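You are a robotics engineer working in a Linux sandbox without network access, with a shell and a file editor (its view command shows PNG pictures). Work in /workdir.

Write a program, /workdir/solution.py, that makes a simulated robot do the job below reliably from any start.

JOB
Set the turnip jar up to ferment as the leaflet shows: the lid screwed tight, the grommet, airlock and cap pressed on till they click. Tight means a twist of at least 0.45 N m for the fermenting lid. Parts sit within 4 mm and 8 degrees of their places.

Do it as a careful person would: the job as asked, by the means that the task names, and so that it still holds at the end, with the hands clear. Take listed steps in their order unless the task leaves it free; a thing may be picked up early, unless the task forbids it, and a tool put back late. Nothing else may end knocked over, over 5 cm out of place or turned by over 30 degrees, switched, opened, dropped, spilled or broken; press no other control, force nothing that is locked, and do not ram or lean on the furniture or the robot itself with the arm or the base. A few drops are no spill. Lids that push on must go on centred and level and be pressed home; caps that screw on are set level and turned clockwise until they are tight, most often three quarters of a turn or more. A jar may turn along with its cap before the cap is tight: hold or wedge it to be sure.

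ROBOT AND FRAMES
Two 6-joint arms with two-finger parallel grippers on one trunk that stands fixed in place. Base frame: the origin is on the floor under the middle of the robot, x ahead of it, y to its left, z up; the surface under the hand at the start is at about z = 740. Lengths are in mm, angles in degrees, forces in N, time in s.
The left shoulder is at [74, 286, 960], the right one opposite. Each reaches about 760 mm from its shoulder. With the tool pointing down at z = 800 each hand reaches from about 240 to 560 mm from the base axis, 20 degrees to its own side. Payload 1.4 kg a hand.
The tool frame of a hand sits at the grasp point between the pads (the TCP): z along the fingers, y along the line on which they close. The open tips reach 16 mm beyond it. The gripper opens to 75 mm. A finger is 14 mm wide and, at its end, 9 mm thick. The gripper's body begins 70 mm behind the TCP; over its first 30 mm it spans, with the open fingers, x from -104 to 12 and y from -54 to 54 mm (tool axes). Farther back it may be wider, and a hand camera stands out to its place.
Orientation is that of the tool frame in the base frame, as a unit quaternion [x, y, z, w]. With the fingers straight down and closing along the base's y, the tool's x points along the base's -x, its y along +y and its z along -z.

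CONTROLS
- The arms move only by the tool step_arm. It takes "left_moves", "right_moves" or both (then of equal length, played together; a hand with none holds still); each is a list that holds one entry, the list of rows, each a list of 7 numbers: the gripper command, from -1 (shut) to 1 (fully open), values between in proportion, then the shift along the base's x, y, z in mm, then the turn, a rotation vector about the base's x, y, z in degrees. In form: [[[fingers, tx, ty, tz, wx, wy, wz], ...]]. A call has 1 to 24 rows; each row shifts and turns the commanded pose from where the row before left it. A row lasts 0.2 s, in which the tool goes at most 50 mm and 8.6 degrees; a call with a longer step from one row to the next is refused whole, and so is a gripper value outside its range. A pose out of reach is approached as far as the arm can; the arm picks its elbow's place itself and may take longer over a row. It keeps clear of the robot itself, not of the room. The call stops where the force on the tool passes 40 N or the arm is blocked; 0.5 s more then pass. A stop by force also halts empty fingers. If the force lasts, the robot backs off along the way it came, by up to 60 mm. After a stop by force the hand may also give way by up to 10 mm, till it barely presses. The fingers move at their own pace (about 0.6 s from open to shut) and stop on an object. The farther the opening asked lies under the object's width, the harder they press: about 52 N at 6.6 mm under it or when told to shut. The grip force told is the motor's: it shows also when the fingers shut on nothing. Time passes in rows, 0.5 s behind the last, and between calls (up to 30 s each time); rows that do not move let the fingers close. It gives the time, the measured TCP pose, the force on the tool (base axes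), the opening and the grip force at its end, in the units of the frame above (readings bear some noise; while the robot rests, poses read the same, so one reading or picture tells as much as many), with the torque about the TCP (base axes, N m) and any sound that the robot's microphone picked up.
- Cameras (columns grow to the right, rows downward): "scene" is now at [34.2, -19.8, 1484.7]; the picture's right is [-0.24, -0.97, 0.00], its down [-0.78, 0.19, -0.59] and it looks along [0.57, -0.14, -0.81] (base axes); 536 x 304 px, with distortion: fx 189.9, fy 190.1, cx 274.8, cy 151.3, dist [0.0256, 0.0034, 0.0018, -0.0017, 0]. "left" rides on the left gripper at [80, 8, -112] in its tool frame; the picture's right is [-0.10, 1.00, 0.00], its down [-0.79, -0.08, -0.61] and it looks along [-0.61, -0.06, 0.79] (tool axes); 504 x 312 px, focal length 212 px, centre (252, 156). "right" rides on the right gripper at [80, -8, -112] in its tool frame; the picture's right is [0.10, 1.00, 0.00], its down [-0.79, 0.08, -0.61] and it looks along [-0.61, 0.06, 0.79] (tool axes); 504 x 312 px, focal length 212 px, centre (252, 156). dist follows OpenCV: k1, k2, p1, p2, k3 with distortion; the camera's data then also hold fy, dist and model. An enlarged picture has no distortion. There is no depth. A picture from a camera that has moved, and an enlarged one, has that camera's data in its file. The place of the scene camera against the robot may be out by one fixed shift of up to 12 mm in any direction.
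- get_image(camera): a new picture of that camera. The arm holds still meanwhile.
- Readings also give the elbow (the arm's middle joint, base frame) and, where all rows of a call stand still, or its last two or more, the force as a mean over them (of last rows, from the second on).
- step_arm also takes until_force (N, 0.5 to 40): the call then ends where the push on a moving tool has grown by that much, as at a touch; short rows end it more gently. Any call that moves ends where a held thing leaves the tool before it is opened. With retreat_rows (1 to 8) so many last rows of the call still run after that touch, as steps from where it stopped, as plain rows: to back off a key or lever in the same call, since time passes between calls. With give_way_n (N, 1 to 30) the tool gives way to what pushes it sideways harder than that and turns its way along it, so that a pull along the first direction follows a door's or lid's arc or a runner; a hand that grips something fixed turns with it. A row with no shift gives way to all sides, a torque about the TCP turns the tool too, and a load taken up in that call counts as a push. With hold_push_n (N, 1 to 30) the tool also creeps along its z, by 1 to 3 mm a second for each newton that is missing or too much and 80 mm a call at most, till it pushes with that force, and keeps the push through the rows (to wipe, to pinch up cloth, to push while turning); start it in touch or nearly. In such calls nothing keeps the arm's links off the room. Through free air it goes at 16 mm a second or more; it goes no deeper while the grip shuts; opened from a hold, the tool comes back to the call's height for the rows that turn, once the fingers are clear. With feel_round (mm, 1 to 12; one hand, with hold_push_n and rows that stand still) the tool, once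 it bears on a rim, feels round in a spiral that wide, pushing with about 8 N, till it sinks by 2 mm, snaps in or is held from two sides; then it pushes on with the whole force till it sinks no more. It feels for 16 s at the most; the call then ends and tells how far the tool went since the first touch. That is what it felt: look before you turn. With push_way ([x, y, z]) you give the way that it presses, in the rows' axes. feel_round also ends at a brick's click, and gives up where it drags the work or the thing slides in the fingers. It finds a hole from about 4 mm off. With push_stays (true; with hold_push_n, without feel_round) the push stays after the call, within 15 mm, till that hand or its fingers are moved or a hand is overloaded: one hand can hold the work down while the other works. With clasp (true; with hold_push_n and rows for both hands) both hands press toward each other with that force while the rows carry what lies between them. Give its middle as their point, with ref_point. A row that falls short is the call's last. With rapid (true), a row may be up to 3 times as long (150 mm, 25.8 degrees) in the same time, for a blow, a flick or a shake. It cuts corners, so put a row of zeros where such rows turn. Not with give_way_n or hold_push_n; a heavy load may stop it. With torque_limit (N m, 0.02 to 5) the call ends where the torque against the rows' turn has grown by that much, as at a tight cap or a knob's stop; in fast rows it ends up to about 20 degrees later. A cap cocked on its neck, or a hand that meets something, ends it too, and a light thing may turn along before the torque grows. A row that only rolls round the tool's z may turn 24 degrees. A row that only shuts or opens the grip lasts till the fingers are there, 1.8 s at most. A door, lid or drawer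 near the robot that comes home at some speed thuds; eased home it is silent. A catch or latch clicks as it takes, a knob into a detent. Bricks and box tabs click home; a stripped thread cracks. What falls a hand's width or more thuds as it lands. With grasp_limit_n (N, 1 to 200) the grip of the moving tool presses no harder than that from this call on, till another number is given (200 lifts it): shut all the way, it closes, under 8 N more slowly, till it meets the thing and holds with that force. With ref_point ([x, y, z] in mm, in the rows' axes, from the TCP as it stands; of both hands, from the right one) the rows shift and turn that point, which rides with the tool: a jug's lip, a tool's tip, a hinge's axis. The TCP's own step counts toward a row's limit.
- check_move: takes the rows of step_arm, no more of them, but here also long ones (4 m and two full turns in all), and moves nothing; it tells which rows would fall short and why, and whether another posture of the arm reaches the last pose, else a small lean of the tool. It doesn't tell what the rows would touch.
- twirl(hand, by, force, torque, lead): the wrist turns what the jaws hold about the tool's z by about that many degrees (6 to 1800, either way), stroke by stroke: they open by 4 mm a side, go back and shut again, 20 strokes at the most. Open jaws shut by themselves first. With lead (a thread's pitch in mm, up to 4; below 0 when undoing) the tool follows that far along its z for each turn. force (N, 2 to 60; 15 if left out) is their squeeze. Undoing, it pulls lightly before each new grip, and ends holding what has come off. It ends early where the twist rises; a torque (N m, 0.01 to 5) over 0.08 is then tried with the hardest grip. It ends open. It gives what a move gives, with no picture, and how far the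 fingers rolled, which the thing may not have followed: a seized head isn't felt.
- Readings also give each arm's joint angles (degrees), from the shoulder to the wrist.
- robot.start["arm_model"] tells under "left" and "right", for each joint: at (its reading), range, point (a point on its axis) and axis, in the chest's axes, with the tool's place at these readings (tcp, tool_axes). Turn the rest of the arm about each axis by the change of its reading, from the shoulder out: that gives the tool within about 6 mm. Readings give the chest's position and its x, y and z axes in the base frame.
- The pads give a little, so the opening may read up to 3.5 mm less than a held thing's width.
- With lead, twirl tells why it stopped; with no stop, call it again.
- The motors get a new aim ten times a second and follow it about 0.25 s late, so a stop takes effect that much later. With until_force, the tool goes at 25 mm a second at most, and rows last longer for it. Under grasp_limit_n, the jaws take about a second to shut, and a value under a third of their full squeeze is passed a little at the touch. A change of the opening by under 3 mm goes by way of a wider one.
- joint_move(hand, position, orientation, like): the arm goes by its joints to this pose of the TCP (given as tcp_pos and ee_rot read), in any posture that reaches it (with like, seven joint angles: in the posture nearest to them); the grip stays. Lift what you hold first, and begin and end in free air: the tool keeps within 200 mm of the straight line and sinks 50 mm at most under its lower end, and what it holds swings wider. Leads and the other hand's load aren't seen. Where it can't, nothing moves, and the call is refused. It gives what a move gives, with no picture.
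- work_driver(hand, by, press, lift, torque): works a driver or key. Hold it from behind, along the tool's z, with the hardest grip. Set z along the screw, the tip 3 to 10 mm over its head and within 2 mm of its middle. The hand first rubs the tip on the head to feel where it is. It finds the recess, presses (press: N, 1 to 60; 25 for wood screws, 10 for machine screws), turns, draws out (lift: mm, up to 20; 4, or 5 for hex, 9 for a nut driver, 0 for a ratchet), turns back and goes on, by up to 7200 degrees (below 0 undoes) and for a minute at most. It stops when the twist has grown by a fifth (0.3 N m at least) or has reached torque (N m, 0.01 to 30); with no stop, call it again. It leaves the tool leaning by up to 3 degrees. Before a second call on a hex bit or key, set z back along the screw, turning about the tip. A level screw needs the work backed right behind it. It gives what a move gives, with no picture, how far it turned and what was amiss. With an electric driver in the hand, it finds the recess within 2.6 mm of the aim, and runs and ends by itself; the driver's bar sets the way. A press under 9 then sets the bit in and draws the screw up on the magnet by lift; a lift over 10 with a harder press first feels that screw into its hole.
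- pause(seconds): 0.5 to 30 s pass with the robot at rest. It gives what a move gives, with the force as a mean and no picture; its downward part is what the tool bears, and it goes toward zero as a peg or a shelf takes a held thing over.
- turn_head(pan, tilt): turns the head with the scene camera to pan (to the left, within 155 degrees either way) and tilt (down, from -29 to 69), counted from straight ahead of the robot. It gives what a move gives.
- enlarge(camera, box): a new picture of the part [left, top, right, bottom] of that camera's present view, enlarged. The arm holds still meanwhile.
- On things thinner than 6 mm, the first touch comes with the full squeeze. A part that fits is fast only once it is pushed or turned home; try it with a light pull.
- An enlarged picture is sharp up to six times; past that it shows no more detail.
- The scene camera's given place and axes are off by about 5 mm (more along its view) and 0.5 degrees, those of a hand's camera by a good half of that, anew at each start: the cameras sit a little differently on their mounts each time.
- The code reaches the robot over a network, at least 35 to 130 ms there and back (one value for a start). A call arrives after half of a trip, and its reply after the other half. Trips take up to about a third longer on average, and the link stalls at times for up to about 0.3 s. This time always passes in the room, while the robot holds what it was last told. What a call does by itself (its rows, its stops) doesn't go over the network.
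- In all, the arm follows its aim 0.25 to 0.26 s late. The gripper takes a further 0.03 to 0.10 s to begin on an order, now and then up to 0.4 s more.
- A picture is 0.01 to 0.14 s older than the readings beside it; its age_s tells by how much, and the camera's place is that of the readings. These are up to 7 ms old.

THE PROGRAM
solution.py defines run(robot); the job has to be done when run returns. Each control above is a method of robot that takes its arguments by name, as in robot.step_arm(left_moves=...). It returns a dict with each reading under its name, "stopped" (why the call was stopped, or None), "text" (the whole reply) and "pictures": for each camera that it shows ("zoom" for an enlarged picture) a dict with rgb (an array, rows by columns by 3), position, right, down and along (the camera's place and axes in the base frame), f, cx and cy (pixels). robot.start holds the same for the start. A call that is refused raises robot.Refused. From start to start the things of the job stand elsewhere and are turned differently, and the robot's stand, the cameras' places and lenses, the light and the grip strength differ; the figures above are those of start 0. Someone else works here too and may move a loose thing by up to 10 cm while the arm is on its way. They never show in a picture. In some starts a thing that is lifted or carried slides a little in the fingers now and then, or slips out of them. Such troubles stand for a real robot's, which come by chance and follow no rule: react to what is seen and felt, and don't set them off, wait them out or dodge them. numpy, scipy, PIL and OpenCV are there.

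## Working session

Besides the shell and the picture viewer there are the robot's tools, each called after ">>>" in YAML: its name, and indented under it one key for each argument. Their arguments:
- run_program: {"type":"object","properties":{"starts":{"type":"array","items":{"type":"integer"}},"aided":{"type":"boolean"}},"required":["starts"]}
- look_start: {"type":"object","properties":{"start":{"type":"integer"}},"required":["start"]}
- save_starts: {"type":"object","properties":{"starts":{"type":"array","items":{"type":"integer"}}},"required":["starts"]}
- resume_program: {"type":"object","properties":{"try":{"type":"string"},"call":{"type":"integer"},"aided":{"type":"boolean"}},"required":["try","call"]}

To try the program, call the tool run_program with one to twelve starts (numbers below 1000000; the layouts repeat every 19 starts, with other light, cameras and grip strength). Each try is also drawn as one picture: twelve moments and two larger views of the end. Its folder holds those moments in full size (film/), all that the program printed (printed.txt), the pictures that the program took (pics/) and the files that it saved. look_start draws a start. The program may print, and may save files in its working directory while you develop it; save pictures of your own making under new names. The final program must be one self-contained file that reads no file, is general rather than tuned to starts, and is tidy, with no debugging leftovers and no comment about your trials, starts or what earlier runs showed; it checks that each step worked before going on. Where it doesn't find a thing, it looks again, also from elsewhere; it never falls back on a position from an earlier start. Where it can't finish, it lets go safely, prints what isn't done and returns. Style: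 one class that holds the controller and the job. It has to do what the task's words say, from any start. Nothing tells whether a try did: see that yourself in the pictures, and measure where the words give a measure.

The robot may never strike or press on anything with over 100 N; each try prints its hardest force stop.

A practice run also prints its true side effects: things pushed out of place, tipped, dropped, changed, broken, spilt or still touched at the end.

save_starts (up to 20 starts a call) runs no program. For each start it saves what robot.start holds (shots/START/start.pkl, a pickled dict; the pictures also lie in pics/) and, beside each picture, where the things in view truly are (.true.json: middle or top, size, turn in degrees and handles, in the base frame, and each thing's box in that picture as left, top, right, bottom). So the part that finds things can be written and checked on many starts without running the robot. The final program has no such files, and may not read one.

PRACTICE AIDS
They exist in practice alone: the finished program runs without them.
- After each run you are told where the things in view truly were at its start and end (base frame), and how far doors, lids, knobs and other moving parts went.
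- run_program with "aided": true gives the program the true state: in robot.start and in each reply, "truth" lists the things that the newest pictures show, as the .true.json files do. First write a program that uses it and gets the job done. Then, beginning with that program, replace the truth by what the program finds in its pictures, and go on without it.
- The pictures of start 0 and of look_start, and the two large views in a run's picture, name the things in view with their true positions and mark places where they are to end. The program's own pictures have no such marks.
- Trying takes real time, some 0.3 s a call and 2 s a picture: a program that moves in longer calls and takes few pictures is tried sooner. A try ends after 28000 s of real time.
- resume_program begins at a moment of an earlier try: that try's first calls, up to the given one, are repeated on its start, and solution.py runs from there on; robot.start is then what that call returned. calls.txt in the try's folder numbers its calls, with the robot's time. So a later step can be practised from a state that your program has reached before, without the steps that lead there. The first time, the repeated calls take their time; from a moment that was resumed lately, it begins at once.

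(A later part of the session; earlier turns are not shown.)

```bash
cd /workdir && cat src/0*.py src/10_geom.py src/20_shapes.py src/30_vision.py
```

```text
import itertools
from types import SimpleNamespace as Data

import cv2
import numpy as np
from scipy.spatial.transform import Rotation

UP = np.array([0.0, 0.0, 1.0])
TABLE = 740.0
BOARD = 8.0


# ---------------------------------------------------------------- geometry

def norm(v):
    return float(np.linalg.norm(v))


def unit(v):
    v = np.asarray(v, float)
    return v / np.maximum(np.linalg.norm(v, axis=-1, keepdims=True), 1e-9)


def turn(vector):
    """Rotation matrix of a rotation vector in degrees."""
    return cv2.Rodrigues(np.radians(np.asarray(vector, float)))[0]


def turn_of(matrix):
    """Rotation vector of a rotation matrix, in degrees."""
    return np.degrees(Rotation.from_matrix(matrix).as_rotvec())


def angle(a, b):
    return float(np.degrees(np.arccos(np.clip(unit(a) @ unit(b), -1, 1))))


def swing(a, b):
    """The shortest rotation vector that takes direction a to direction b."""
    across = np.cross(unit(a), unit(b))
    return (unit(across) if norm(across) > 1e-6 else frame(a)[:, 0]) * angle(a, b)


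def frame(axis):
    """A right-handed frame whose third column is the axis."""
    z = unit(axis)
    x = np.eye(3)[0 if abs(z[0]) < 0.8 else 1]
    x = unit(x - z * (x @ z))
    return np.array([x, np.cross(z, x), z]).T


def level(heading):
    """The level unit vector with this heading in degrees."""
    return np.array([np.cos(np.radians(heading)), np.sin(np.radians(heading)), 0.0])


def heading_of(v):
    return float(np.degrees(np.arctan2(v[1], v[0])))


def wrap(degrees):
    return (degrees + 180) % 360 - 180


def ramp(x, zero, one):
    return np.clip((x - zero) / (one - zero), 0, 1)


def pose(at, axis=UP):
    """Pose of a round part: its middle, and its axis, which points up once it is fitted."""
    return Data(at=np.array(at, float), axis=unit(axis))


# ---------------------------------------------------------------- the parts

def shape(outline, creases=(), tint=None):
    """A solid of revolution from its half section (radius, height), with its middle as origin.

    Creases are the corners of the section that show as edges inside the silhouette. A clear part
    has a tint: the mix of tone channels that grows where the part lies in front of something.
    """
    section = np.array(outline, float)
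    height = section[:, 1].max()
    section[:, 1] -= height / 2
    return Data(section=section, creases=creases, tint=tint, clear=tint is not None, height=height,
                radius=section[:, 0].max())


SHAPES = {
    'jar': shape([(0, 0), (48, 0), (52, 4), (52, 118.5), (44, 130), (44, 150), (0, 150)], (), (0, -1, -0.6)),
    'turnips': shape([(0, 0), (44.5, 0), (44.5, 94), (0, 94)]),
    'follower': shape([(0, 0), (36.2, 0), (37.5, 1.4), (37.5, 2.4), (6, 4), (6, 44.4), (3.7, 48), (0, 48)]),
    'weight': shape([(8.8, 0), (25.3, 0), (27, 1.7), (27, 12.3), (25.3, 14), (8.8, 14), (7.2, 12.4), (7.2, 1.6)],
                    (3, 6)),
    'gasket': shape([(35, 0), (37.8, 0), (38.4, 7.3), (45, 7.3), (45, 9.8), (35, 9.8)], (4, 5)),
    'lid': shape([(46, 0), (50, 0), (50, 19.8), (26, 19.8), (26, 35.8), (8.5, 35.8), (8.5, 17), (46, 17)],
                 (0, 1, 2, 3, 4, 5)),
    'grommet': shape([(5, 0), (6.2, 0), (8.2, 2.6), (8.2, 10.7), (13, 10.7), (13, 21.3), (6.2, 21.3), (5.3, 19.5)],
                     (0, 4, 5, 7)),
    'cup': shape([(0, 0), (4.3, 0), (4.7, 2), (4.7, 18.8), (16.7, 18.8), (18, 20.9), (18, 68.3), (0, 68.3)], (6,), (0, -1, -0.4)),
    'bell': shape([(9, 0), (10.5, 0), (10.5, 33), (9.5, 34), (0, 34), (0, 32), (9, 32)], (0, 1, 2)),
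    'cap': shape([(19, 0), (21, 0), (21, 13), (20, 14), (0, 14), (0, 12), (19, 12)], (0, 1, 2)),
}

# Height of each part's middle over the jar's foot, once it is in its place.
SEATS = {'jar': 75.0, 'turnips': 53.0, 'follower': 122.0, 'weight': 109.0, 'gasket': 147.5, 'lid': 153.5,
         'grommet': 171.5, 'cup': 197.0, 'bell': 209.0, 'cap': 226.0}


def likeness(name, tone):
    """How much each pixel has the colour of a part, from 0 to 1.

    A tone is lightness, red over green and blue over green, as logs relative to the table top.
    """
    light, u, v = tone[..., 0], tone[..., 1], tone[..., 2]
    if name == 'turnips':
        return ramp(u, 0.15, 0.4) * ramp(v - 0.2 * u, -0.05, 0.05)
    if name == 'follower':
        return ramp(-u - v, 0.3, 0.6) * ramp(-u, 0.12, 0.25)
    if name == 'weight':
        return ramp(u + 0.6 * v, 0.06, 0.13) * ramp(u, 0.58, 0.45) * ramp(v, 0.25, 0.15) * ramp(light, -0.1, -0.25)
    if name == 'gasket':
        return ramp(u, 0.25, 0.4) * ramp(v + 0.25 * u, 0.04, -0.08)
    if name == 'cap':
        return ramp(u, 0.35, 0.6) * ramp(v - 0.35 * u, 0.07, -0.03) * ramp(v + 0.25 * u, -0.03, 0.07)
    if name == 'bell':
        return ramp(v - u, 0.68, 0.9)
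    if name == 'cup':
        return ramp(-u, 0.14, 0.22) * ramp(v, 0.0, 0.12) * ramp(light, -1.4, -1.1)
    if name == 'grommet':
        return ramp(light, -0.95, -1.35) * ramp(np.hypot(u + 0.1, v - 0.17), 0.45, 0.3)
    if name == 'lid':
        return ramp(np.hypot(u + 0.08, v - 0.14), 0.2, 0.12) * ramp(light, -0.9, -0.5)
    return ramp(-u - 0.6 * v, 0.0, 0.15)


def first_hit(body, origin, rays):
    """Distance along each ray to a solid of revolution, all in the solid's own frame."""
    (r0, z0), (r1, z1) = body.section.T[:, :, None], np.roll(body.section, -1, 0).T[:, :, None]
    z1 = np.where(abs(z1 - z0) < 1e-3, z0 + 1e-3, z1)
    slope = (r1 - r0) / (z1 - z0)
    here = r0 + slope * (origin[2] - z0)
    rate = slope * rays[:, 2]
    a = rays[:, 0] ** 2 + rays[:, 1] ** 2 - rate ** 2
    b = rays[:, :2] @ origin[:2] - here * rate
    c = origin[:2] @ origin[:2] - here ** 2
    with np.errstate(invalid='ignore', divide='ignore'):
        root = np.sqrt(b * b - a * c)
        t = np.array([(-b - root) / a, (-b + root) / a])
        share = (origin[2] + t * rays[:, 2] - z0) / (z1 - z0)
        return np.where((share >= 0) & (share <= 1) & (t > 0), t, np.inf).min((0, 1))


def hits(name, at, eye, points):
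    """Distance from the eye to a part along the rays through these points."""
    axes = frame(at.axis)
    return first_hit(SHAPES[name], (eye - at.at) @ axes, unit(points - eye) @ axes)


def contour(name, at, eye, spacing):
    """The edges that a part shows from the eye: points, outward directions, and which lie on its silhouette."""
    body, axes = SHAPES[name], frame(at.axis)
    eye = (eye - at.at) @ axes
    points, along, corner = [], [], []
    for i, ((r, z), (r1, z1)) in enumerate(zip(body.section, np.roll(body.section, -1, 0))):
        if r > 0:
            a = np.linspace(0, 2 * np.pi, max(10, int(2 * np.pi * r / spacing)), endpoint=False)
            points.append(np.stack([r * np.cos(a), r * np.sin(a), np.full_like(a, z)], 1))
            along.append(np.stack([-np.sin(a), np.cos(a), 0 * a], 1))
            corner.append(np.full(len(a), i))
        if r > 0 and r1 > 0 and z1 - z > 2.5:
            cos = (r + (r1 - r) / (z1 - z) * (eye[2] - z)) / max(np.hypot(*eye[:2]), 1e-6)
            count = int(np.ceil((z1 - z) / spacing))
            share = (np.arange(count)[:, None] + 0.5) / count
            for side in (-1, 1) if abs(cos) < 1 else ():
                a = np.arctan2(eye[1], eye[0]) + side * np.arccos(cos)
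                p0, p1 = np.array([[k * np.cos(a), k * np.sin(a), h] for k, h in ((r, z), (r1, z1))])
                points.append(p0 + share * (p1 - p0))
                along.append(np.tile(unit(p1 - p0), (count, 1)))
                corner.append(np.full(count, -1 - i))
    points, along, corner = np.vstack(points), np.vstack(along), np.concatenate(corner)
    out = unit(np.cross(along, points - eye))
    depth = np.linalg.norm(points - eye, axis=1)
    plus, minus = (first_hit(body, eye, unit(points + side * 0.12 * out - eye)) for side in (1, -1))
    silhouette = np.isinf(plus) != np.isinf(minus)
    out[np.isinf(minus)] *= -1
    in_view = np.maximum(plus, minus) > depth - 0.6
    step = np.maximum(plus, minus) > np.minimum(plus, minus) + 6
    crease = np.isin(corner, body.creases)
    keep = silhouette | (crease & (in_view | body.clear)) | (step & in_view & (np.minimum(plus, minus) > depth - 5))
    return Data(points=points[keep] @ axes.T + at.at, out=out[keep] @ axes.T, silhouette=silhouette[keep],
                corner=corner[keep])


# ---------------------------------------------------------------- pictures

def make_view(picture, table_colour):
    """A picture with its camera, and with its colours taken relative to the table's."""
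    rgb = cv2.GaussianBlur(picture['rgb'].astype(np.float32), (0, 0), 0.8)
    logs = np.log((cv2.GaussianBlur(rgb, (0, 0), 0.8) + 5) / np.float32(table_colour + 5))
    tone = np.dstack([logs[..., 1], logs[..., 0] - logs[..., 1], logs[..., 2] - logs[..., 1]])
    return Data(rgb=rgb / np.float32(table_colour), tone=tone, eye=np.array(picture['position'], float),
                axes=np.array([picture['right'], picture['down'], picture['along']], float), f=picture['f'],
                centre=np.array([picture['cx'], picture['cy']]) - 0.5, size=np.array(rgb.shape[1::-1]),
                hidden=np.zeros(rgb.shape[:2], np.float32), alike={})


def table_colour_in(rgb):
    """The colour of the table top: the commonest light, warm colour of a picture."""
    pixels = cv2.blur(rgb.astype(np.float32), (5, 5)).reshape(-1, 3) + 1
    pixels = pixels[pixels[:, 1] > 0.6 * np.percentile(pixels[:, 1], 80)]
    chroma = np.log(pixels[:, [0, 2]] / pixels[:, [1]])
    warmth = chroma[:, 0] - chroma[:, 1]
    centre = np.median(chroma[warmth > np.percentile(warmth, 60)], 0)
    for _ in range(8):
        near = np.linalg.norm(chroma - centre, axis=1) < 0.05
        if not near.any():
            return np.median(pixels, 0)
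        centre = chroma[near].mean(0)
    green = np.percentile(pixels[near, 1], 65)
    return green * np.exp([centre[0], 0, centre[1]])


def project(view, points):
    local = (np.asarray(points) - view.eye) @ view.axes.T
    return view.centre + view.f * local[..., :2] / np.maximum(local[..., 2:], 1.0)


def ray(view, pixel):
    return np.append((np.asarray(pixel) - view.centre) / view.f, 1) @ view.axes


def on_plane(view, pixel, height):
    direction = ray(view, pixel)
    return view.eye + direction * (height - view.eye[2]) / direction[2]


def pixel_size(view, point):
    return max(float((point - view.eye) @ view.axes[2]), 20.0) / view.f


def sample(image, pixels):
    pixels = np.asarray(pixels, np.float32)
    flat = pixels.reshape(len(pixels), -1, 2)
    found = cv2.remap(image, flat, None, cv2.INTER_LINEAR, borderMode=cv2.BORDER_REPLICATE)
    return found.reshape(pixels.shape[:-1] + image.shape[2:])


def in_sight(view, pixels, border=3):
    inside = ((pixels > border) & (pixels < view.size - 1 - border)).all(-1)
    return inside & (sample(view.hidden, pixels) < 0.3)


def alike(view, name):
    if name not in view.alike:
        view.alike[name] = likeness(name, view.tone).astype(np.float32)
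    return view.alike[name]


def edges_in_view(name, at, view, others=(), count=130):
    """The contour of a part in a picture, without what the fingers and other parts hide."""
    body = SHAPES[name]
    edges = contour(name, at, view.eye, (2 * np.pi * body.radius + 2 * body.height) / count)
    edges.pixels = project(view, edges.points)
    edges.normal = unit(project(view, edges.points + 0.1 * edges.out) - edges.pixels)
    edges.total = len(edges.pixels)
    keep = in_sight(view, edges.pixels) if edges.total else np.zeros(0, bool)
    depth = np.linalg.norm(edges.points - view.eye, axis=1)
    for other, other_at in others:
        if not SHAPES[other].clear:
            for side in (-0.8, 0.8):
                keep &= hits(other, other_at, view.eye, edges.points + side * edges.out) > depth - 1.5
    for key in ('points', 'out', 'silhouette', 'corner', 'pixels', 'normal'):
        setattr(edges, key, getattr(edges, key)[keep])
    return edges


def strips(image, pixels, normal, steps):
    """The picture along short lines across a contour."""
    line = pixels[:, None] + steps[:, None] * normal[:, None]
    beside = 1.3 * normal[:, None, ::-1] * [1, -1]
    return sum(sample(image, line + k * beside) for k in (-1, 0, 1)) / 3


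def best_peaks(slope, strength, steps, reach):
    """Of each line, the place of the strongest nearby peak of the slope, and its strength."""
    peak = (slope >= np.roll(slope, 1, 1)) & (slope > np.roll(slope, -1, 1)) & (abs(steps) <= steps[-1] - 4)
    best = np.argmax(peak * strength * np.exp(-0.5 * (steps / reach) ** 2), 1).clip(1, len(steps) - 2)
    rows = np.arange(len(best))
    before, top, after = (slope[rows, best + k] for k in (-1, 0, 1))
    offset = steps[best] + np.clip(0.5 * (after - before) / (2 * top - before - after + 1e-9), -0.5, 0.5)
    return offset, (peak * strength)[rows, best]


def find_edges(name, view, edges, reach):
    """For each contour point, the offset in pixels to the likeliest edge across it, and how clear that is."""
    half = int(2.2 * reach) + 5
    steps = np.arange(-half, half + 1.0)
    across = lambda image: strips(image, edges.pixels, edges.normal, steps)
    if SHAPES[name].clear:
        slope = -np.gradient(across(view.tone) @ np.float32(SHAPES[name].tint), axis=1)
        slope = np.where(edges.silhouette[:, None], np.maximum(slope, 0), abs(slope))
        strength = slope / (slope + 0.008) * np.clip(0.07 / (slope + 1e-6), 0, 1) ** 2
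    else:
        rgb, like = across(view.rgb), across(alike(view, name))
        change = np.gradient(rgb, axis=1)
        grey = change.mean(2)
        slope = np.sqrt(grey ** 2 + 3 * ((change - grey[..., None]) ** 2).sum(2))
        relative = slope / (rgb.mean(2) + 0.15)
        inner, outer = np.roll(like, 3, 1), np.roll(like, -3, 1)
        plain = 0.75 if name == 'lid' else 0.3
        rim = plain * inner + (1 - plain) * np.maximum(inner - outer, 0)
        strength = relative / (relative + 0.015) * np.where(edges.silhouette[:, None], rim, np.maximum(inner, outer))
    strength = strength * in_sight(view, edges.pixels[:, None] + steps[:, None] * edges.normal[:, None], 1)
    return best_peaks(slope, strength, steps, reach)


def stacked(names, at):
    """Names and poses of parts that sit in their places on one another, from the pose of the first."""
    return [(name, pose(at.at + (SEATS[name] - SEATS[names[0]]) * at.axis, at.axis)) for name in names]


def fit(names, start, views, others=(), slack=4.0, lean=12.0, play=30.0):
    """Move the model of a part, or of a stack of parts, till its edges lie on those in the pictures.

    The start may be off by slack (mm) in the picture. The axis is held to the start's within about
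    lean degrees, and the middle within play (mm; one number, one for each axis, or a covariance).
    """
    names = [names] if isinstance(names, str) else names
    at = pose(start.at, start.axis)
    prior = np.eye(5) / np.radians(lean) ** 2
    prior[:3, :3] = np.linalg.inv(play if np.ndim(play) == 2 else np.eye(3) * np.square(play))
    tilts = frame(start.axis)[:, :2].T
    for share in (1, 1, 0.7, 0.5, 0.35, 0.25, 0.15, 0.1, 0, 0, 0):
        normal, moment, marks, total = prior.copy(), np.zeros(5), [], 0
        members = stacked(names, at)
        for view, (name, member) in itertools.product(views, members):
            edges = edges_in_view(name, member, view, [*others, *(m for m in members if m[1] is not member)])
            total += edges.total
            if len(edges.pixels) < 8:
                continue
            size = pixel_size(view, member.at)
            reach = min(max(share * slack / size, 1.3), 30)
            offset, strength = find_edges(name, view, edges, reach)
            shifts = [np.tile(e, (len(offset), 1)) for e in np.eye(3)]
            shifts += [np.cross(t, edges.points - at.at) for t in tilts]
            rows = np.stack([((project(view, edges.points + 0.01 * s) - edges.pixels) * edges.normal).sum(1) * 100
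                             for s in shifts], 1)
            weight = strength ** 2 / (1 + (offset / (0.6 * reach)) ** 2) / max(0.8 * reach, 1.5) ** 2
            normal += rows.T @ (rows * weight[:, None])
            moment += rows.T @ (offset * weight)
            marks.append(np.minimum(strength / 0.45, 1) * np.exp(-0.5 * (offset / max(1.0, 0.25 / size)) ** 2))
        spread = np.linalg.inv(normal)
        if not marks:
            return Data(at=at.at, axis=at.axis, score=0.0, seen=0.0, evidence=-1.0, spread=spread)
        off = np.append(at.at - start.at, tilts @ np.radians(swing(start.axis, at.axis)))
        step = spread @ (moment - prior @ off)
        at = pose(at.at + step[:3], turn(np.degrees(step[3:] @ tilts)) @ at.axis)
    marks = np.concatenate(marks)
    return Data(at=at.at, axis=at.axis, score=float(marks.mean()), seen=len(marks) / total,
                evidence=float((marks - 0.45).sum()) / 130, spread=spread)


def search(name, guess, view, reach, others=(), count=1):
    """The likeliest places of a part within reach (mm) of a guess, by sliding its contour over a picture."""
    edges = contour(name, guess, view.eye, (2 * np.pi * SHAPES[name].radius + 2 * SHAPES[name].height) / 70)
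    pixels = project(view, edges.points)
    normal = unit(project(view, edges.points + 0.1 * edges.out) - pixels)
    size = pixel_size(view, guess.at)
    scale = min(1.0, 44 * size / max(2 * SHAPES[name].radius, SHAPES[name].height) * (1.6 if name == 'lid' else 1))
    shrink = lambda image: cv2.resize(image, None, fx=scale, fy=scale, interpolation=cv2.INTER_AREA)
    slopes = lambda image: [cv2.Sobel(image, cv2.CV_32F, *d) / 8 for d in ((1, 0), (0, 1))]
    like, free = shrink(alike(view, name)), 1 - shrink(view.hidden)
    (lx, ly), (gx, gy) = slopes(cv2.GaussianBlur(like, (0, 0), 1.2)), slopes(shrink(view.tone[..., 0]))
    far = int(min(reach / size * scale, max(like.shape))) + 1
    total, maps = np.zeros((2 * far + 1, 2 * far + 1), np.float32), {}
    for pixel, direction, silhouette in zip((pixels + 0.5) * scale - 0.5, normal, edges.silhouette):
        key = (int(round(heading_of(direction) / 22.5)) % 16, bool(silhouette))
        if key not in maps:
            nx, ny, _ = level(22.5 * key[0])
            grey = np.maximum(abs(gx * nx + gy * ny) - 0.7 * abs(gx * ny - gy * nx), 0)
            grey = cv2.GaussianBlur(np.float32(grey / (grey + 0.03)), (0, 0), 1.0) * cv2.dilate(like, np.ones((5, 5)))
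            rim = np.clip(-4 * (lx * nx + ly * ny), -0.5, 1) * key[1] * (0.3 if name == 'lid' else 1)
            maps[key] = np.float32((grey + rim) * free + 0.15 * (1 - free))
        shift = np.float32([[1, 0, far - pixel[0]], [0, 1, far - pixel[1]]])
        total += cv2.warpAffine(maps[key], shift, total.shape, flags=cv2.INTER_NEAREST)
    found = []
    for _ in range(count):
        _, best, _, (x, y) = cv2.minMaxLoc(total)
        pixel = project(view, guess.at) + (np.array([x, y]) - far) / scale
        place = pose(view.eye + ray(view, pixel) * size * view.f, guess.axis)
        place.score = best / len(pixels)
        found.append(place)
        cv2.circle(total, (x, y), 10, -1e3, -1)
    return found



# ---------------------------------------------------------------- the fingers in a hand camera's picture

# Sections of a finger along the tool's z: z, its edges in x, and its thickness.
FINGER = np.array([(15.5, -2.5, 3.0, 1.5), (10.5, -7.2, 7.9, 1.6), (-4.6, -21.3, 7.7, 4.4), (-15.5, -27.5, 7.8, 6.3),
                   (-36.6, -39.0, 7.8, 15.1), (-60.0, -60.0, 7.8, 24.5)])
FINGER_OUTLINE = np.array([(-35.8, 0, -30.6), (-21.3, 0, -4.6), (-2.5, 0, 15.5), (6.8, 0, 12.7), (7.9, 1.5, 10.5),
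                           (7.6, 2.3, 7.5), (7.75, 6.3, -15.5), (7.8, 15.1, -36.6)])
BODY_FRONT = np.array([(x, y, z) for x in (-104, 14) for y in (-64, 64) for z in (-60, -85)], float)


def hide_hand(view, gap):
    """Mask the fingers in a view whose camera is given in the tool frame."""
    blocks = [BODY_FRONT]
    for side, k in itertools.product((-1, 1), range(len(FINGER) - 1)):
        blocks.append([(x, side * (gap / 2 + y), z) for z, far, near, thick in FINGER[k:k + 2]
                       for x, y in ((far, 0), (near, 0), (near, thick))])
    for block in blocks:
        hull = cv2.convexHull(np.int32(project(view, np.array(block)).clip(-9000, 9000).round()))
        cv2.fillConvexPoly(view.hidden, hull, 1.0)
    margin = 2 * int(2 + 0.5 * view.f / 130) + 1
    view.hidden = cv2.dilate(view.hidden, np.ones((margin, margin)))


def camera_shift(views, gaps):
    """How far a hand camera truly sits from its given place, from the fingers' outlines in its pictures."""
    share = (np.arange(8)[:, None, None] + 0.5) / 8
    points = (FINGER_OUTLINE[:-1] + share * np.diff(FINGER_OUTLINE, axis=0)).reshape(-1, 3)
    along = np.tile(np.diff(FINGER_OUTLINE, axis=0), (8, 1))
    shift, hit = np.zeros(3), []
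    for reach in (16, 12, 8, 6, 4, 3, 2, 1.5, 1.5):
        normal, moment, hit = np.eye(3) / 3.0 ** 2, -shift / 3.0 ** 2, []
        for (view, gap), side in itertools.product(zip(views, gaps), (-1, 1)):
            edge = (points + [0, gap / 2, 0]) * [1, side, 1] - shift
            pixels = project(view, edge)
            out = unit(project(view, edge + 0.01 * along * [1, side, 1]) - pixels)[:, ::-1] * [side, -side]
            steps = np.arange(-int(2.2 * reach) - 5, int(2.2 * reach) + 6.0)
            rgb = strips(view.rgb, pixels, out, steps)
            slope = np.maximum(np.gradient(rgb[..., 0], axis=1), 0)
            dark = ramp(np.roll(rgb[..., 0], 3, 1), 0.5, 0.3)
            offset, strength = best_peaks(slope, slope / (slope + 0.02) * dark, steps, reach)
            strength *= in_sight(view, pixels) & ((points[:, 1] > 0) | (gap > 40))
            rows = np.stack([((project(view, edge - 0.01 * e) - pixels) * out).sum(1) * 100 for e in np.eye(3)], 1)
            weight = strength ** 2 / (1 + (offset / (0.6 * reach)) ** 2) / reach ** 2
            normal += rows.T @ (rows * weight[:, None])
            moment += rows.T @ (offset * weight)
            hit += list((abs(offset) < 1.5)[strength > 0.3])
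        shift = shift + np.linalg.solve(normal, moment)
    return shift, sum(hit)cat: 'src/0*.py': No such file or directory
```

```bash
cd /workdir && cat src/32_survey.py src/40_arm.py
```

```text
# ---------------------------------------------------------------- finding things

LEAFLET_LEAN = 30.0
PEGS = (((-70, 60), 14, 13), ((-70, -10), 11, 21), ((-70, -80), 8, 10))


def rest_poses(name):
    """The ways a part can rest on a level surface: tilt of its axis, and height of its middle."""
    section = SHAPES[name].section
    hull = cv2.convexHull(np.float32(np.vstack([section, section * [-1, 1]])))[:, 0]
    found = []
    for a, b in zip(hull, np.roll(hull, -1, 0)):
        along = unit(b - a)
        down = np.array([along[1], -along[0]])
        if a @ along < -1 and b @ along > 1 and down[0] > -1e-6:
            found.append((round(float(np.degrees(np.arctan2(abs(down[0]), -down[1])))), float(a @ down)))
    return [rest for rest in sorted(found, key=lambda rest: (rest[0] > 0, -rest[0]))
            if name != 'weight' or rest[0] < 180]


def resting_guesses(name, eye, through, ground):
    """Poses in which a part could rest on the ground, with its middle on the ray through a point."""
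    guesses = []
    for tilt, height in rest_poses(name):
        middle = eye + (through - eye) * (ground + height - eye[2]) / (through[2] - eye[2])
        for heading in range(0, 360, 45) if 0 < tilt < 180 else [0]:
            guesses.append(pose(middle, turn([0, 0, heading]) @ turn([0, tilt, 0]) @ UP))
    return guesses


def top_view(pictures, table_colour):
    """Pictures from one eye joined into a view straight down, a millimetre to the pixel on the table."""
    eye = np.array(pictures[0]['position'], float)
    top = dict(position=eye, right=[0, -1, 0], down=[-1, 0, 0], along=[0, 0, -1], f=eye[2] - TABLE,
               cx=640 - eye[1], cy=900 - eye[0])
    lens = lambda p: np.array([[p['f'], 0, p['cx'] - 0.5], [0, p['f'], p['cy'] - 0.5], [0, 0, 1]]) @ np.array(
        [p['right'], p['down'], p['along']], float)
    total, weight = np.zeros((740, 1280, 3), np.float32), np.zeros((740, 1280), np.float32)
    for picture in pictures:
        warp = lambda image: cv2.warpPerspective(image, lens(top) @ np.linalg.inv(lens(picture)), (1280, 740))
        inset = cv2.distanceTransform(np.pad(np.ones(np.array(picture['rgb'].shape[:2]) - 4, np.uint8), 2), 2, 3)
        rgb, share = warp(np.float32(picture['rgb'])), warp(np.minimum(inset, 20)) * np.float32(picture['f'] / 1e3) ** 6
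        both = (share > 0) & (weight > 0)
        if both.sum() > 500:
            rgb *= np.median(total[both] / weight[both, None] / (rgb[both] + 0.5), axis=0)
        total += rgb * share[..., None]
        weight += share
    view = make_view(dict(top, rgb=total / np.maximum(weight, 1e-9)[..., None]), table_colour)
    view.hidden = cv2.dilate(np.float32(weight == 0), np.ones((7, 7)))
    return view


def best_place(view, cues, middle, span):
    """Place (x, y, heading) of a rigid thing at which its points gather the most from their cue images."""
    for step in (10.0, 4.0, 1.5):
        images = [cv2.GaussianBlur(image, (0, 0), 0.4 * step) for image, _ in cues]
        steps = (step, step, step / 3.5)
        xs, ys, headings = (m + np.arange(-(s // d), s // d + 1) * d for m, s, d in zip(middle, span, steps))
        grid = np.array([(x, y, TABLE) for x in xs for y in ys])
        scores = np.array([sum(sample(image, project(view, grid[:, None] + points @ turn([0, 0, h]).T)).mean(1)
                               for image, (_, points) in zip(images, cues)) for h in headings])
        i, k = np.unravel_index(scores.argmax(), scores.shape)
        middle, span = (*grid[k, :2], headings[i]), 1.5 * np.array(steps)
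    return Data(at=grid[k], axes=turn([0, 0, headings[i]]))


def leaflet_points(across, up):
    across, up = np.broadcast_arrays(across, up)
    lean = np.radians(LEAFLET_LEAN)
    return np.stack([up * np.sin(lean), across, up * np.cos(lean)], -1).reshape(-1, 3)


def find_leaflet(top):
    """The middle of the leaflet's foot, by the lines of its grid."""
    light = np.log(top.rgb[..., 1] + 0.05)
    lines = [np.minimum(cv2.morphologyEx(light, cv2.MORPH_BLACKHAT, np.ones(size)), 0.1) for size in ((1, 9), (9, 1))]
    lines = [(line - cv2.blur(line, size)) * (1 - top.hidden) for line, size in zip(lines, ((25, 1), (1, 25)))]
    columns = leaflet_points(101.0 * np.arange(-2, 3)[:, None], np.linspace(15, 110, 10))
    rows = leaflet_points(np.linspace(-195, 195, 20), np.array([[2], [100.0]]))
    ink = np.minimum(cv2.blur(abs(light - cv2.blur(light, (9, 9))) * (1 - top.hidden), (35, 35)), 0.04)
    panels = leaflet_points(101.0 * np.arange(-1.5, 2)[:, None], np.array([45, 130]))
    beside = leaflet_points(np.array([[-255], [255]]), np.array([45, 130]))
    cues = [(lines[0], columns), (lines[1], rows), (2 * ink, panels), (-2 * ink, beside)]
    return best_place(top, cues, (670, 0, 0), (130, 250, 15))


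def find_board(top, white):
    """The middle of the white or the grey board, which are both bluer than the table."""
    light, u, v = cv2.split(top.tone)
    blue = cv2.GaussianBlur(v - u, (0, 0), 1.5)
    plain = ramp(np.hypot(u + 0.11, v - 0.2), 0.22, 0.14)
    shade = ramp(light, -0.15, 0.0) if white else ramp(light, 0.0, -0.15) * ramp(light, -1.3, -1)
    along = np.linspace(-0.9, 0.9, 14)
    cues = [(np.float32(plain * shade), np.array([(110 * a, 100 * b, BOARD) for a in along[::3] for b in along[::3]]))]
    for side in (-1, 1):
        inward = [np.clip(side * np.gradient(blue, axis=k) / 0.012, -1, 1) * (1 - top.hidden) for k in (0, 1)]
        cues.append((inward[0], np.array([(130 * side, 120 * a, BOARD) for a in along])))
        cues.append((inward[1], np.array([(130 * a, 120 * side, BOARD) for a in along])))
    return best_place(top, cues, (480, 240 if white else -240, 0), (150, 200, 15))


def table_edge(top):
    """The x of the table's near edge, where the darker floor begins."""
    light = np.percentile(top.tone[420:, 200:1080, 0], 80, axis=1)
    dark = np.append(light < -0.4, True)
    return float(on_plane(top, (640, 420 + np.argmax(dark)), TABLE)[0])


def fill(view, mask, points, value):
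    hull = cv2.convexHull(np.int32(project(view, points).clip(-9000, 9000).round()))
    cv2.fillConvexPoly(mask, hull, value)


def ring_points(name, at, grow=0.0):
    """Points on all the circles of a part."""
    a = np.linspace(0, 2 * np.pi, 16, endpoint=False)
    rings = [np.stack([(r + grow) * np.cos(a), (r + grow) * np.sin(a), z + 0 * a], 1) for r, z in SHAPES[name].section]
    return np.vstack(rings) @ frame(at.axis).T + at.at


def patches(name, view, allowed):
    """Places of the patches that have a part's colour and about its size, the likeliest first."""
    body, found = SHAPES[name], []
    mask = np.uint8(cv2.GaussianBlur(alike(view, name) * allowed, (0, 0), 1.0) > 0.5)
    for outline in cv2.findContours(mask, cv2.RETR_EXTERNAL, cv2.CHAIN_APPROX_SIMPLE)[0]:
        hull = cv2.moments(cv2.convexHull(outline))
        if hull['m00'] > 12:
            spot = on_plane(view, np.array([hull['m10'], hull['m01']]) / hull['m00'], TABLE + body.height / 2 + 4)
            share = hull['m00'] * pixel_size(view, spot) ** 2 / body.radius / (1.6 * body.radius + 1.3 * body.height)
            if 0.1 < share < 4:
                found.append((abs(np.log(share / 1.2)), *spot))
    return [np.array(patch[1:]) for patch in sorted(found)]


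def best_fit(name, guesses, view, others=(), slack=6.0, height=4.0, enough=np.inf):
    """The best of the fits from several guesses; those that rest as the first does are a little preferred."""
    best = None
    for guess in guesses:
        found = fit(name, guess, [view], others, slack, lean=15.0, play=(30.0, 30.0, height))
        found.merit = found.evidence / max(found.seen, 0.6) - 0.03 * (angle(guess.axis, guesses[0].axis) > 30)
        if best is None or found.merit > best.merit:
            best = found
        if best.score > enough:
            break
    return best


def allowed_ground(view, leaflet, edge):
    """Mask of where a picture shows the table top, in front of the leaflet and beside it."""
    mask = np.zeros(view.hidden.shape, np.float32)
    corners = np.array([(x, y, z) for x in (edge, 780) for y in (-620, 620) for z in (TABLE + 2, TABLE + 70)])
    outline = np.vstack([np.linspace(a, b, 12) for a, b in itertools.combinations(corners, 2)])
    fill(view, mask, outline[(outline - view.eye) @ view.axes[2] > 20], 1.0)
    sheet = leaflet_points(np.linspace(-212, 212, 9)[:, None], np.linspace(10, 305, 6)) @ leaflet.axes.T + leaflet.at
    sheet = sheet[(sheet - view.eye) @ view.axes[2] > 20]
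    if len(sheet) > 2:
        fill(view, mask, sheet, 0.0)
    return mask * (1 - view.hidden)


def find_jar(view, guess, reach, lean=1.0, height=4.0):
    """The jar in a picture: roughly by the turnips in it, then by its glass."""
    inside = pose(guess.at + (SEATS['turnips'] - SEATS['jar']) * guess.axis, guess.axis)
    inside = fit('turnips', search('turnips', inside, view, reach)[0], [view], (), 10.0, lean, (30.0, 30.0, height))
    rough = pose(inside.at + (SEATS['jar'] - SEATS['turnips']) * inside.axis, inside.axis)
    rough = fit(['jar', 'turnips'], rough, [view], (), 5.0, lean, (30.0, 30.0, height))
    return fit('jar', rough, [view], (), 2.0, lean, (30.0, 30.0, height))


HANDLE = np.array([(58, 22), (72, 22), (84, 13), (88, 0), (88, -16), (84, -28), (72, -38), (58, -38)], float)


def find_handle(view, jar):
    """Heading of the jar's handle, which is greener than what lies beside it."""
    tint = np.float32(view.tone @ np.float32(SHAPES['jar'].tint))
    headings = np.arange(0, 360, 1.0)
    at = lambda turned, grow: sample(tint, project(view, np.array(
        [jar.at + np.outer(HANDLE[:, 0] + grow, level(h + turned)) + np.outer(HANDLE[:, 1], UP) for h in headings])))
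    ridge = np.maximum(*(at(0, 0) - np.maximum(at(*a), at(*b)) for a, b in (((9, 0), (-9, 0)), ((0, 13), (0, -13)))))
    score = np.clip(ridge, -0.05, 0.12).mean(1)
    score = sum(np.roll(score, k) for k in range(-3, 4)) / 7
    return float(headings[score.argmax()]), float(score.max())


def find_part(name, view, allowed, ground, others):
    """The places where a picture of the table shows a part, the likeliest first."""
    height = SHAPES[name].height / 2
    spots = patches(name, view, allowed)[:4]
    if name == 'lid':
        spots = [on_plane(view, view.size * share, TABLE + height + 4) for share in itertools.product(
            (0.2, 0.4, 0.6, 0.8), (0.35, 0.7))]
        spots = sorted((search(name, pose(spot), view, 150.0)[0] for spot in spots), key=lambda place: -place.score)
        spots = [spot.at for spot in spots[:4]]
    found = []
    for spot in spots:
        place = best_fit(name, resting_guesses(name, view.eye, spot, float(ground(spot))), view, others, enough=0.8)
        if place.merit > 0.0 and sample(allowed, project(view, place.at)[None])[0] > 0.5:
            if all(norm(place.at - other.at) > SHAPES[name].radius for other in found):
                found.append(place)
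    return sorted(found, key=lambda place: -place.merit)


# ---------------------------------------------------------------- the arms

SIDES = {'left': 1, 'right': -1}
JOINT_LOW = np.array([-148.0, -88.0, 2.0, -88.0, 2.0, -118.0])
JOINT_HIGH = np.array([173.0, 118.0, 175.0, 88.0, 178.0, 118.0])
STIFFNESS = np.array([80.0, 80.0, 80.0, 10.0, 10.0, 10.0])
FRICTION = np.array([0.4, 1.5, 1.15, 1.05, 0.75, 0.8])
SHAKE = np.array([1, 1, -1, 1, 1, 1])
FINGERS_DOWN = np.diag([-1.0, 1.0, -1.0])
PAD = np.array([1.0, 0.0, 9.0])
TIP = 6.5

# A camera's error: six joint offsets (degrees), a shift of its base (mm) and a twist of its mount (degrees).
NO_ERROR = np.zeros(12)
HAND_ERROR = np.array([0.7, 0.7, 0.9, 3.0, 2.0, 2.0, 5.0, 5.0, 5.0, 0.35, 0.35, 0.35])
SCENE_ERROR = np.array([1.0, 1.0, 1.0, 1.0, 1.0, 1.0, 9.0, 9.0, 9.0, 0.6, 0.6, 0.6])


def about(k, degrees):
    """Rotation matrices about the k-th coordinate axis."""
    a, i, j = np.radians(degrees), (k + 1) % 3, (k + 2) % 3
    matrix = np.zeros(np.shape(a) + (3, 3))
    matrix[..., k, k] = 1
    matrix[..., i, i] = matrix[..., j, j] = np.cos(a)
    matrix[..., j, i], matrix[..., i, j] = np.sin(a), -np.sin(a)
    return matrix


def tool(heading, tilt):
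    """Axes of a tool that leans outward from straight down, with its camera underneath."""
    return about(2, heading) @ about(1, -np.asarray(tilt)) @ FINGERS_DOWN


def forward(hand, joints, error=NO_ERROR):
    """Where the elbow, the wrist and the tool are at these joint readings."""
    side, q = SIDES[hand], np.moveaxis(np.asarray(joints) + error[:6], -1, 0)
    yaw = about(2, -side * q[0])
    elbow = error[6:9] + [60, 300 * side, 960] + yaw @ [20, 0, 0] + yaw @ about(1, q[1]) @ [0, 0, 264]
    wrist = elbow + yaw @ about(1, q[1] + q[2] - 90) @ [245, 0, 60]
    pitch = yaw @ about(1, q[1] + q[2] + q[3] - 180)
    axes = pitch @ about(0, side * (q[4] - 90)) @ about(2, side * q[5]) @ FINGERS_DOWN
    return Data(elbow=elbow, wrist=wrist, at=wrist + pitch @ [0, 0, -74] + axes @ [44, 0, 166.3],
                axes=axes @ turn(error[9:]))


def inverse(hand, at, axes, error=NO_ERROR):
    """Joint readings that put the tool there; not a number where it is too far."""
    side, axes = SIDES[hand], axes @ turn(-error[9:])
    x, y, z = np.moveaxis(at - axes @ [44, 0, 166.3] - error[6:9] - [60, 300 * side, 960], -1, 0)
    yaw = np.degrees(np.arctan2(y, x))
    rest = about(2, -yaw) @ axes @ FINGERS_DOWN
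    pitch = np.degrees(np.arctan2(rest[..., 0, 2], rest[..., 2, 2]))
    roll = -np.degrees(np.arcsin(np.clip(rest[..., 1, 2], -1, 1)))
    rest = about(0, -roll) @ about(1, -pitch) @ rest
    spin = np.degrees(np.arctan2(rest[..., 1, 0], rest[..., 0, 0]))
    out, up = np.hypot(x, y) - 20 + 74 * np.sin(np.radians(pitch)), z + 74 * np.cos(np.radians(pitch))
    upper, fore, span = 264.0, np.hypot(245, 60), np.hypot(out, up)
    with np.errstate(invalid='ignore'):
        shoulder = 90 - np.degrees(np.arctan2(up, out) + np.arccos((upper**2 + span**2 - fore**2) / (2 * upper * span)))
        elbow = 180 + np.degrees(np.arctan2(60, 245) - np.arccos((upper**2 + fore**2 - span**2) / (2 * upper * fore)))
    joints = [-side * yaw, shoulder, elbow, wrap(pitch - shoulder - elbow + 180), 90 + side * roll, side * spin]
    return np.stack(joints, -1) - error[:6]


def strain(joints):
    """How awkward a posture is: near a joint's end, twisted or stretched. Infinite where it can't be held."""
    room = np.minimum(joints - JOINT_LOW, JOINT_HIGH - joints).min(-1)
    cost = 2 * ramp(room, 18, 4) ** 2 + 3 * ramp(joints[..., 2], 60, 24) ** 2
    cost = cost + 0.5 * ((joints[..., 4] - 90) / 45) ** 2 + 0.4 * (joints[..., 5] / 70) ** 2
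    return np.where((room > 4) & (joints[..., 2] > 24), cost, np.inf)


def lean_on(hand, joints, force, torque=(0, 0, 0)):
    """By how much the soft joints must be told to go on, so that the tool pushes with this force and torque."""
    here, moved = forward(hand, joints), forward(hand, joints + 0.01 * np.eye(6))
    arms = (moved.at - here.at) / 1000 @ force + np.radians(turn_of(moved.axes @ here.axes.T)) @ torque
    return np.degrees(arms / np.radians(0.01) / STIFFNESS)


def hand_balls(gap):
    """Balls (x, y, z, radius) that cover a hand, in its tool frame: four for the tips, then the fingers, then the rest."""
    finger = [(3, 3, 11, 4), (-2, 3, 11, 4), (2, 4, -3, 6), (-14, 3, -4, 5), (0, 7, -22, 8), (-24, 6, -23, 7),
              (-5, 13, -45, 13), (-36, 11, -47, 12), (-5, 14, -64, 15), (-45, 13, -66, 14), (-85, 12, -70, 13)]
    balls = [(x, side * (gap / 2 + y), z, radius) for x, y, z, radius in finger for side in (-1, 1)]
    balls += [(x, y, -84, 19) for x in (-86, -46, -6) for y in (-38, 0, 38)]
    balls += [(-44, 0, z, 40) for z in (-122, -166, -205, -240)]
    return np.array(balls + [(82, 0, -114, 22), (50, 0, -128, 10), (20, 0, -140, 10)], float)


def block(at, half, axes=np.eye(3)):
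    """An obstacle: a box with three half sizes, or a cylinder with its radius and half height."""
    return Data(at=np.array(at, float), half=np.array(half, float), axes=axes)


def blocks_of(name, at):
    """Cylinders that cover a part."""
    section, cuts = SHAPES[name].section, {'follower': [-20.0], 'lid': [2.0], 'jar': [54.0]}.get(name, [])
    heights = [section[:, 1].min(), *cuts, section[:, 1].max()]
    return [block(at.at + at.axis * (low + high) / 2, (section[section[:, 1] >= low, 0].max(), (high - low) / 2),
                  frame(at.axis)) for low, high in zip(heights, heights[1:])]


def distance_to(blocks, points):
    least = np.full(points.shape[:-1], 500.0, np.float32)
    flat = points.reshape(-1, 3)
    low, high = flat.min(0), flat.max(0)
    for each in blocks:
        if norm(each.at - np.clip(each.at, low, high)) < norm(each.half) + 90:
            local = abs(np.float32(points - each.at) @ np.float32(each.axes))
            sizes = [local[..., 0], local[..., 1]] if len(each.half) == 3 else [np.hypot(local[..., 0], local[..., 1])]
            beyond = [size - half for size, half in zip([*sizes, local[..., 2]], np.float32(each.half))]
            outside = np.sqrt(sum(np.maximum(part, 0) ** 2 for part in beyond))
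            least = np.minimum(least, outside + np.minimum(np.maximum.reduce(beyond), 0))
    return least


def clearances(place, balls, blocks):
    """For each posture, the room around each ball of the hand and, last, around the forearm."""
    points = place.at[:, None] + balls[:, :3] @ np.swapaxes(place.axes, 1, 2)
    forearm = [place.wrist + share * (place.elbow - place.wrist) for share in (0.2, 0.45, 0.7)]
    room = distance_to(blocks, np.concatenate([points, np.stack(forearm, 1)], 1))
    return room - np.append(balls[:, 3], [38, 38, 38])


def adjust(cameras, sightings):
    """Find the cameras' errors, and the things' places, that agree best with all that was seen."""
    things = list({id(seen.thing): seen.thing for seen in sightings}.values())
    index = {id(thing): 12 * len(cameras) + 3 * k for k, thing in enumerate(things)}
    for _ in range(5):
        normal = np.zeros((12 * len(cameras) + 3 * len(things),) * 2)
        moment = np.zeros(len(normal))

        def add(columns, rows, miss, soft=np.inf):
            weight = 1 / (1 + miss @ miss / soft ** 2)
            normal[np.ix_(columns, columns)] += weight * rows.T @ rows
            moment[columns] -= weight * rows.T @ miss

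        for k, (name, camera) in enumerate(cameras.items()):
            own, mine = np.arange(12) + 12 * k, [seen for seen in sightings if seen.camera == name]
            errors = camera.error + np.vstack([np.zeros(12), 0.01 * np.eye(12)])
            sizes = np.array([expected_error(name, camera, error) for error in errors])
            add(own, (sizes[1:] - sizes[0]).T / 0.01, sizes[0])
            if not mine:
                continue
            places = [camera_base(name, camera, np.array([seen.joints for seen in mine]), error) for error in errors]
            at = np.array([p.at + (p.axes @ np.array([s.at for s in mine])[..., None])[..., 0] for p in places])
            axis = np.array([(p.axes @ np.array([s.axis for s in mine])[..., None])[..., :2, 0] for p in places])
            for i, seen in enumerate(mine):
                rows = seen.weights @ np.hstack([(at[1:, i] - at[0, i]).T / 0.01, -np.eye(3)])
                add(np.append(own, index[id(seen.thing)] + np.arange(3)), rows,
                    seen.weights @ (at[0, i] - seen.thing.at), 4.0)
                add(own, seen.upright * (axis[1:, i] - axis[0, i]).T / 0.01, seen.upright * axis[0, i], 3.0)
        for thing in things:
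            add([index[id(thing)] + 2], np.eye(1) / thing.doubt, (thing.at[2:] - thing.height) / thing.doubt, 4.0)
        step = np.linalg.solve(normal + 1e-4 * np.eye(len(normal)), moment)
        for k, camera in enumerate(cameras.values()):
            camera.error = camera.error + step[12 * k:12 * k + 12]
        for thing in things:
            thing.at = thing.at + step[index[id(thing)]:index[id(thing)] + 3]


def camera_base(name, camera, joints, error):
    """The frame that a camera rides on: the tool of a hand, or the head."""
    if name in SIDES:
        return forward(name, joints, error)
    return Data(at=camera.home + error[6:9], axes=turn(error[9:]))


def expected_error(name, camera, error):
    """An error in units of its usual size. A hand is about where it reads in its posture at the start."""
    if name not in SIDES:
        return error / SCENE_ERROR
    off = forward(name, camera.home, error).at - forward(name, camera.home).at
    return np.concatenate([error[:6], off, error[9:]]) / HAND_ERROR


# ---------------------------------------------------------------- how the parts are handled

ORDER = ['follower', 'weight', 'weight', 'gasket', 'lid', 'grommet', 'cup', 'bell', 'cap']


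def handling(width, levels, meet, lean, stop=0.0, press=0.0, aside=0.0):
    """How a part is gripped and put on.

    The pads close on a width, aside from the axis, at one of these levels over the part's foot (the
    first is the one for fitting it). The part meets the jar so far above its seat, and is let go at
    stop above it or pressed home with a force. Let go with no more than this lean, it lands upright.
    """
    return Data(width=width, levels=levels, meet=meet, lean=lean, stop=stop, press=press, aside=aside)


PARTS = {
    'follower': handling(12.0, (37.0, 28.0), meet=51.0, lean=45.0),
    'weight': handling(54.0, (7.5,), meet=45.0, lean=45.0, stop=30.0),
    'gasket': handling(10.0, (7.5,), meet=7.5, lean=65.0, aside=40.0),
    'lid': handling(52.0, (28.0,), meet=18.0, lean=45.0),
    'grommet': handling(26.0, (18.5, 14.0), meet=11.0, lean=12.0, press=20.0),
    'cup': handling(36.0, (40.0,), meet=19.0, lean=0.0, press=20.0),
    'bell': handling(21.0, (30.0, 17.0), meet=40.0, lean=15.0, stop=19.0),
    'cap': handling(42.0, (7.5,), meet=12.0, lean=45.0, press=20.0),
}
TILTS = np.arange(-180.0, 180.0, 5.0)
HEADINGS = np.arange(-180.0, 180.0, 10.0)


def holds(name):
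    """The ways to hold a part: the level of the pads over its middle, and their offset from its axis."""
    part = PARTS[name]
    return [(level - SHAPES[name].height / 2, side * part.aside)
            for level in part.levels for side in ((-1, 1) if part.aside else (0,))]


def grip_on(at, hold, heading, tilt):
    """Place and axes of the tool that holds a part so; heading and tilt count from the part's axis."""
    axes = frame(at.axis) @ tool(heading, tilt)
    return at.at + hold[0] * at.axis + hold[1] * axes[..., 1] - axes @ PAD, axes


def rise_over(name, at, hold):
    """How far the hand must rise from a grip for the finger tips to clear the part."""
    return ring_points(name, at)[:, 2].max() - (at.at + hold[0] * at.axis)[2] + TIP + 9
```

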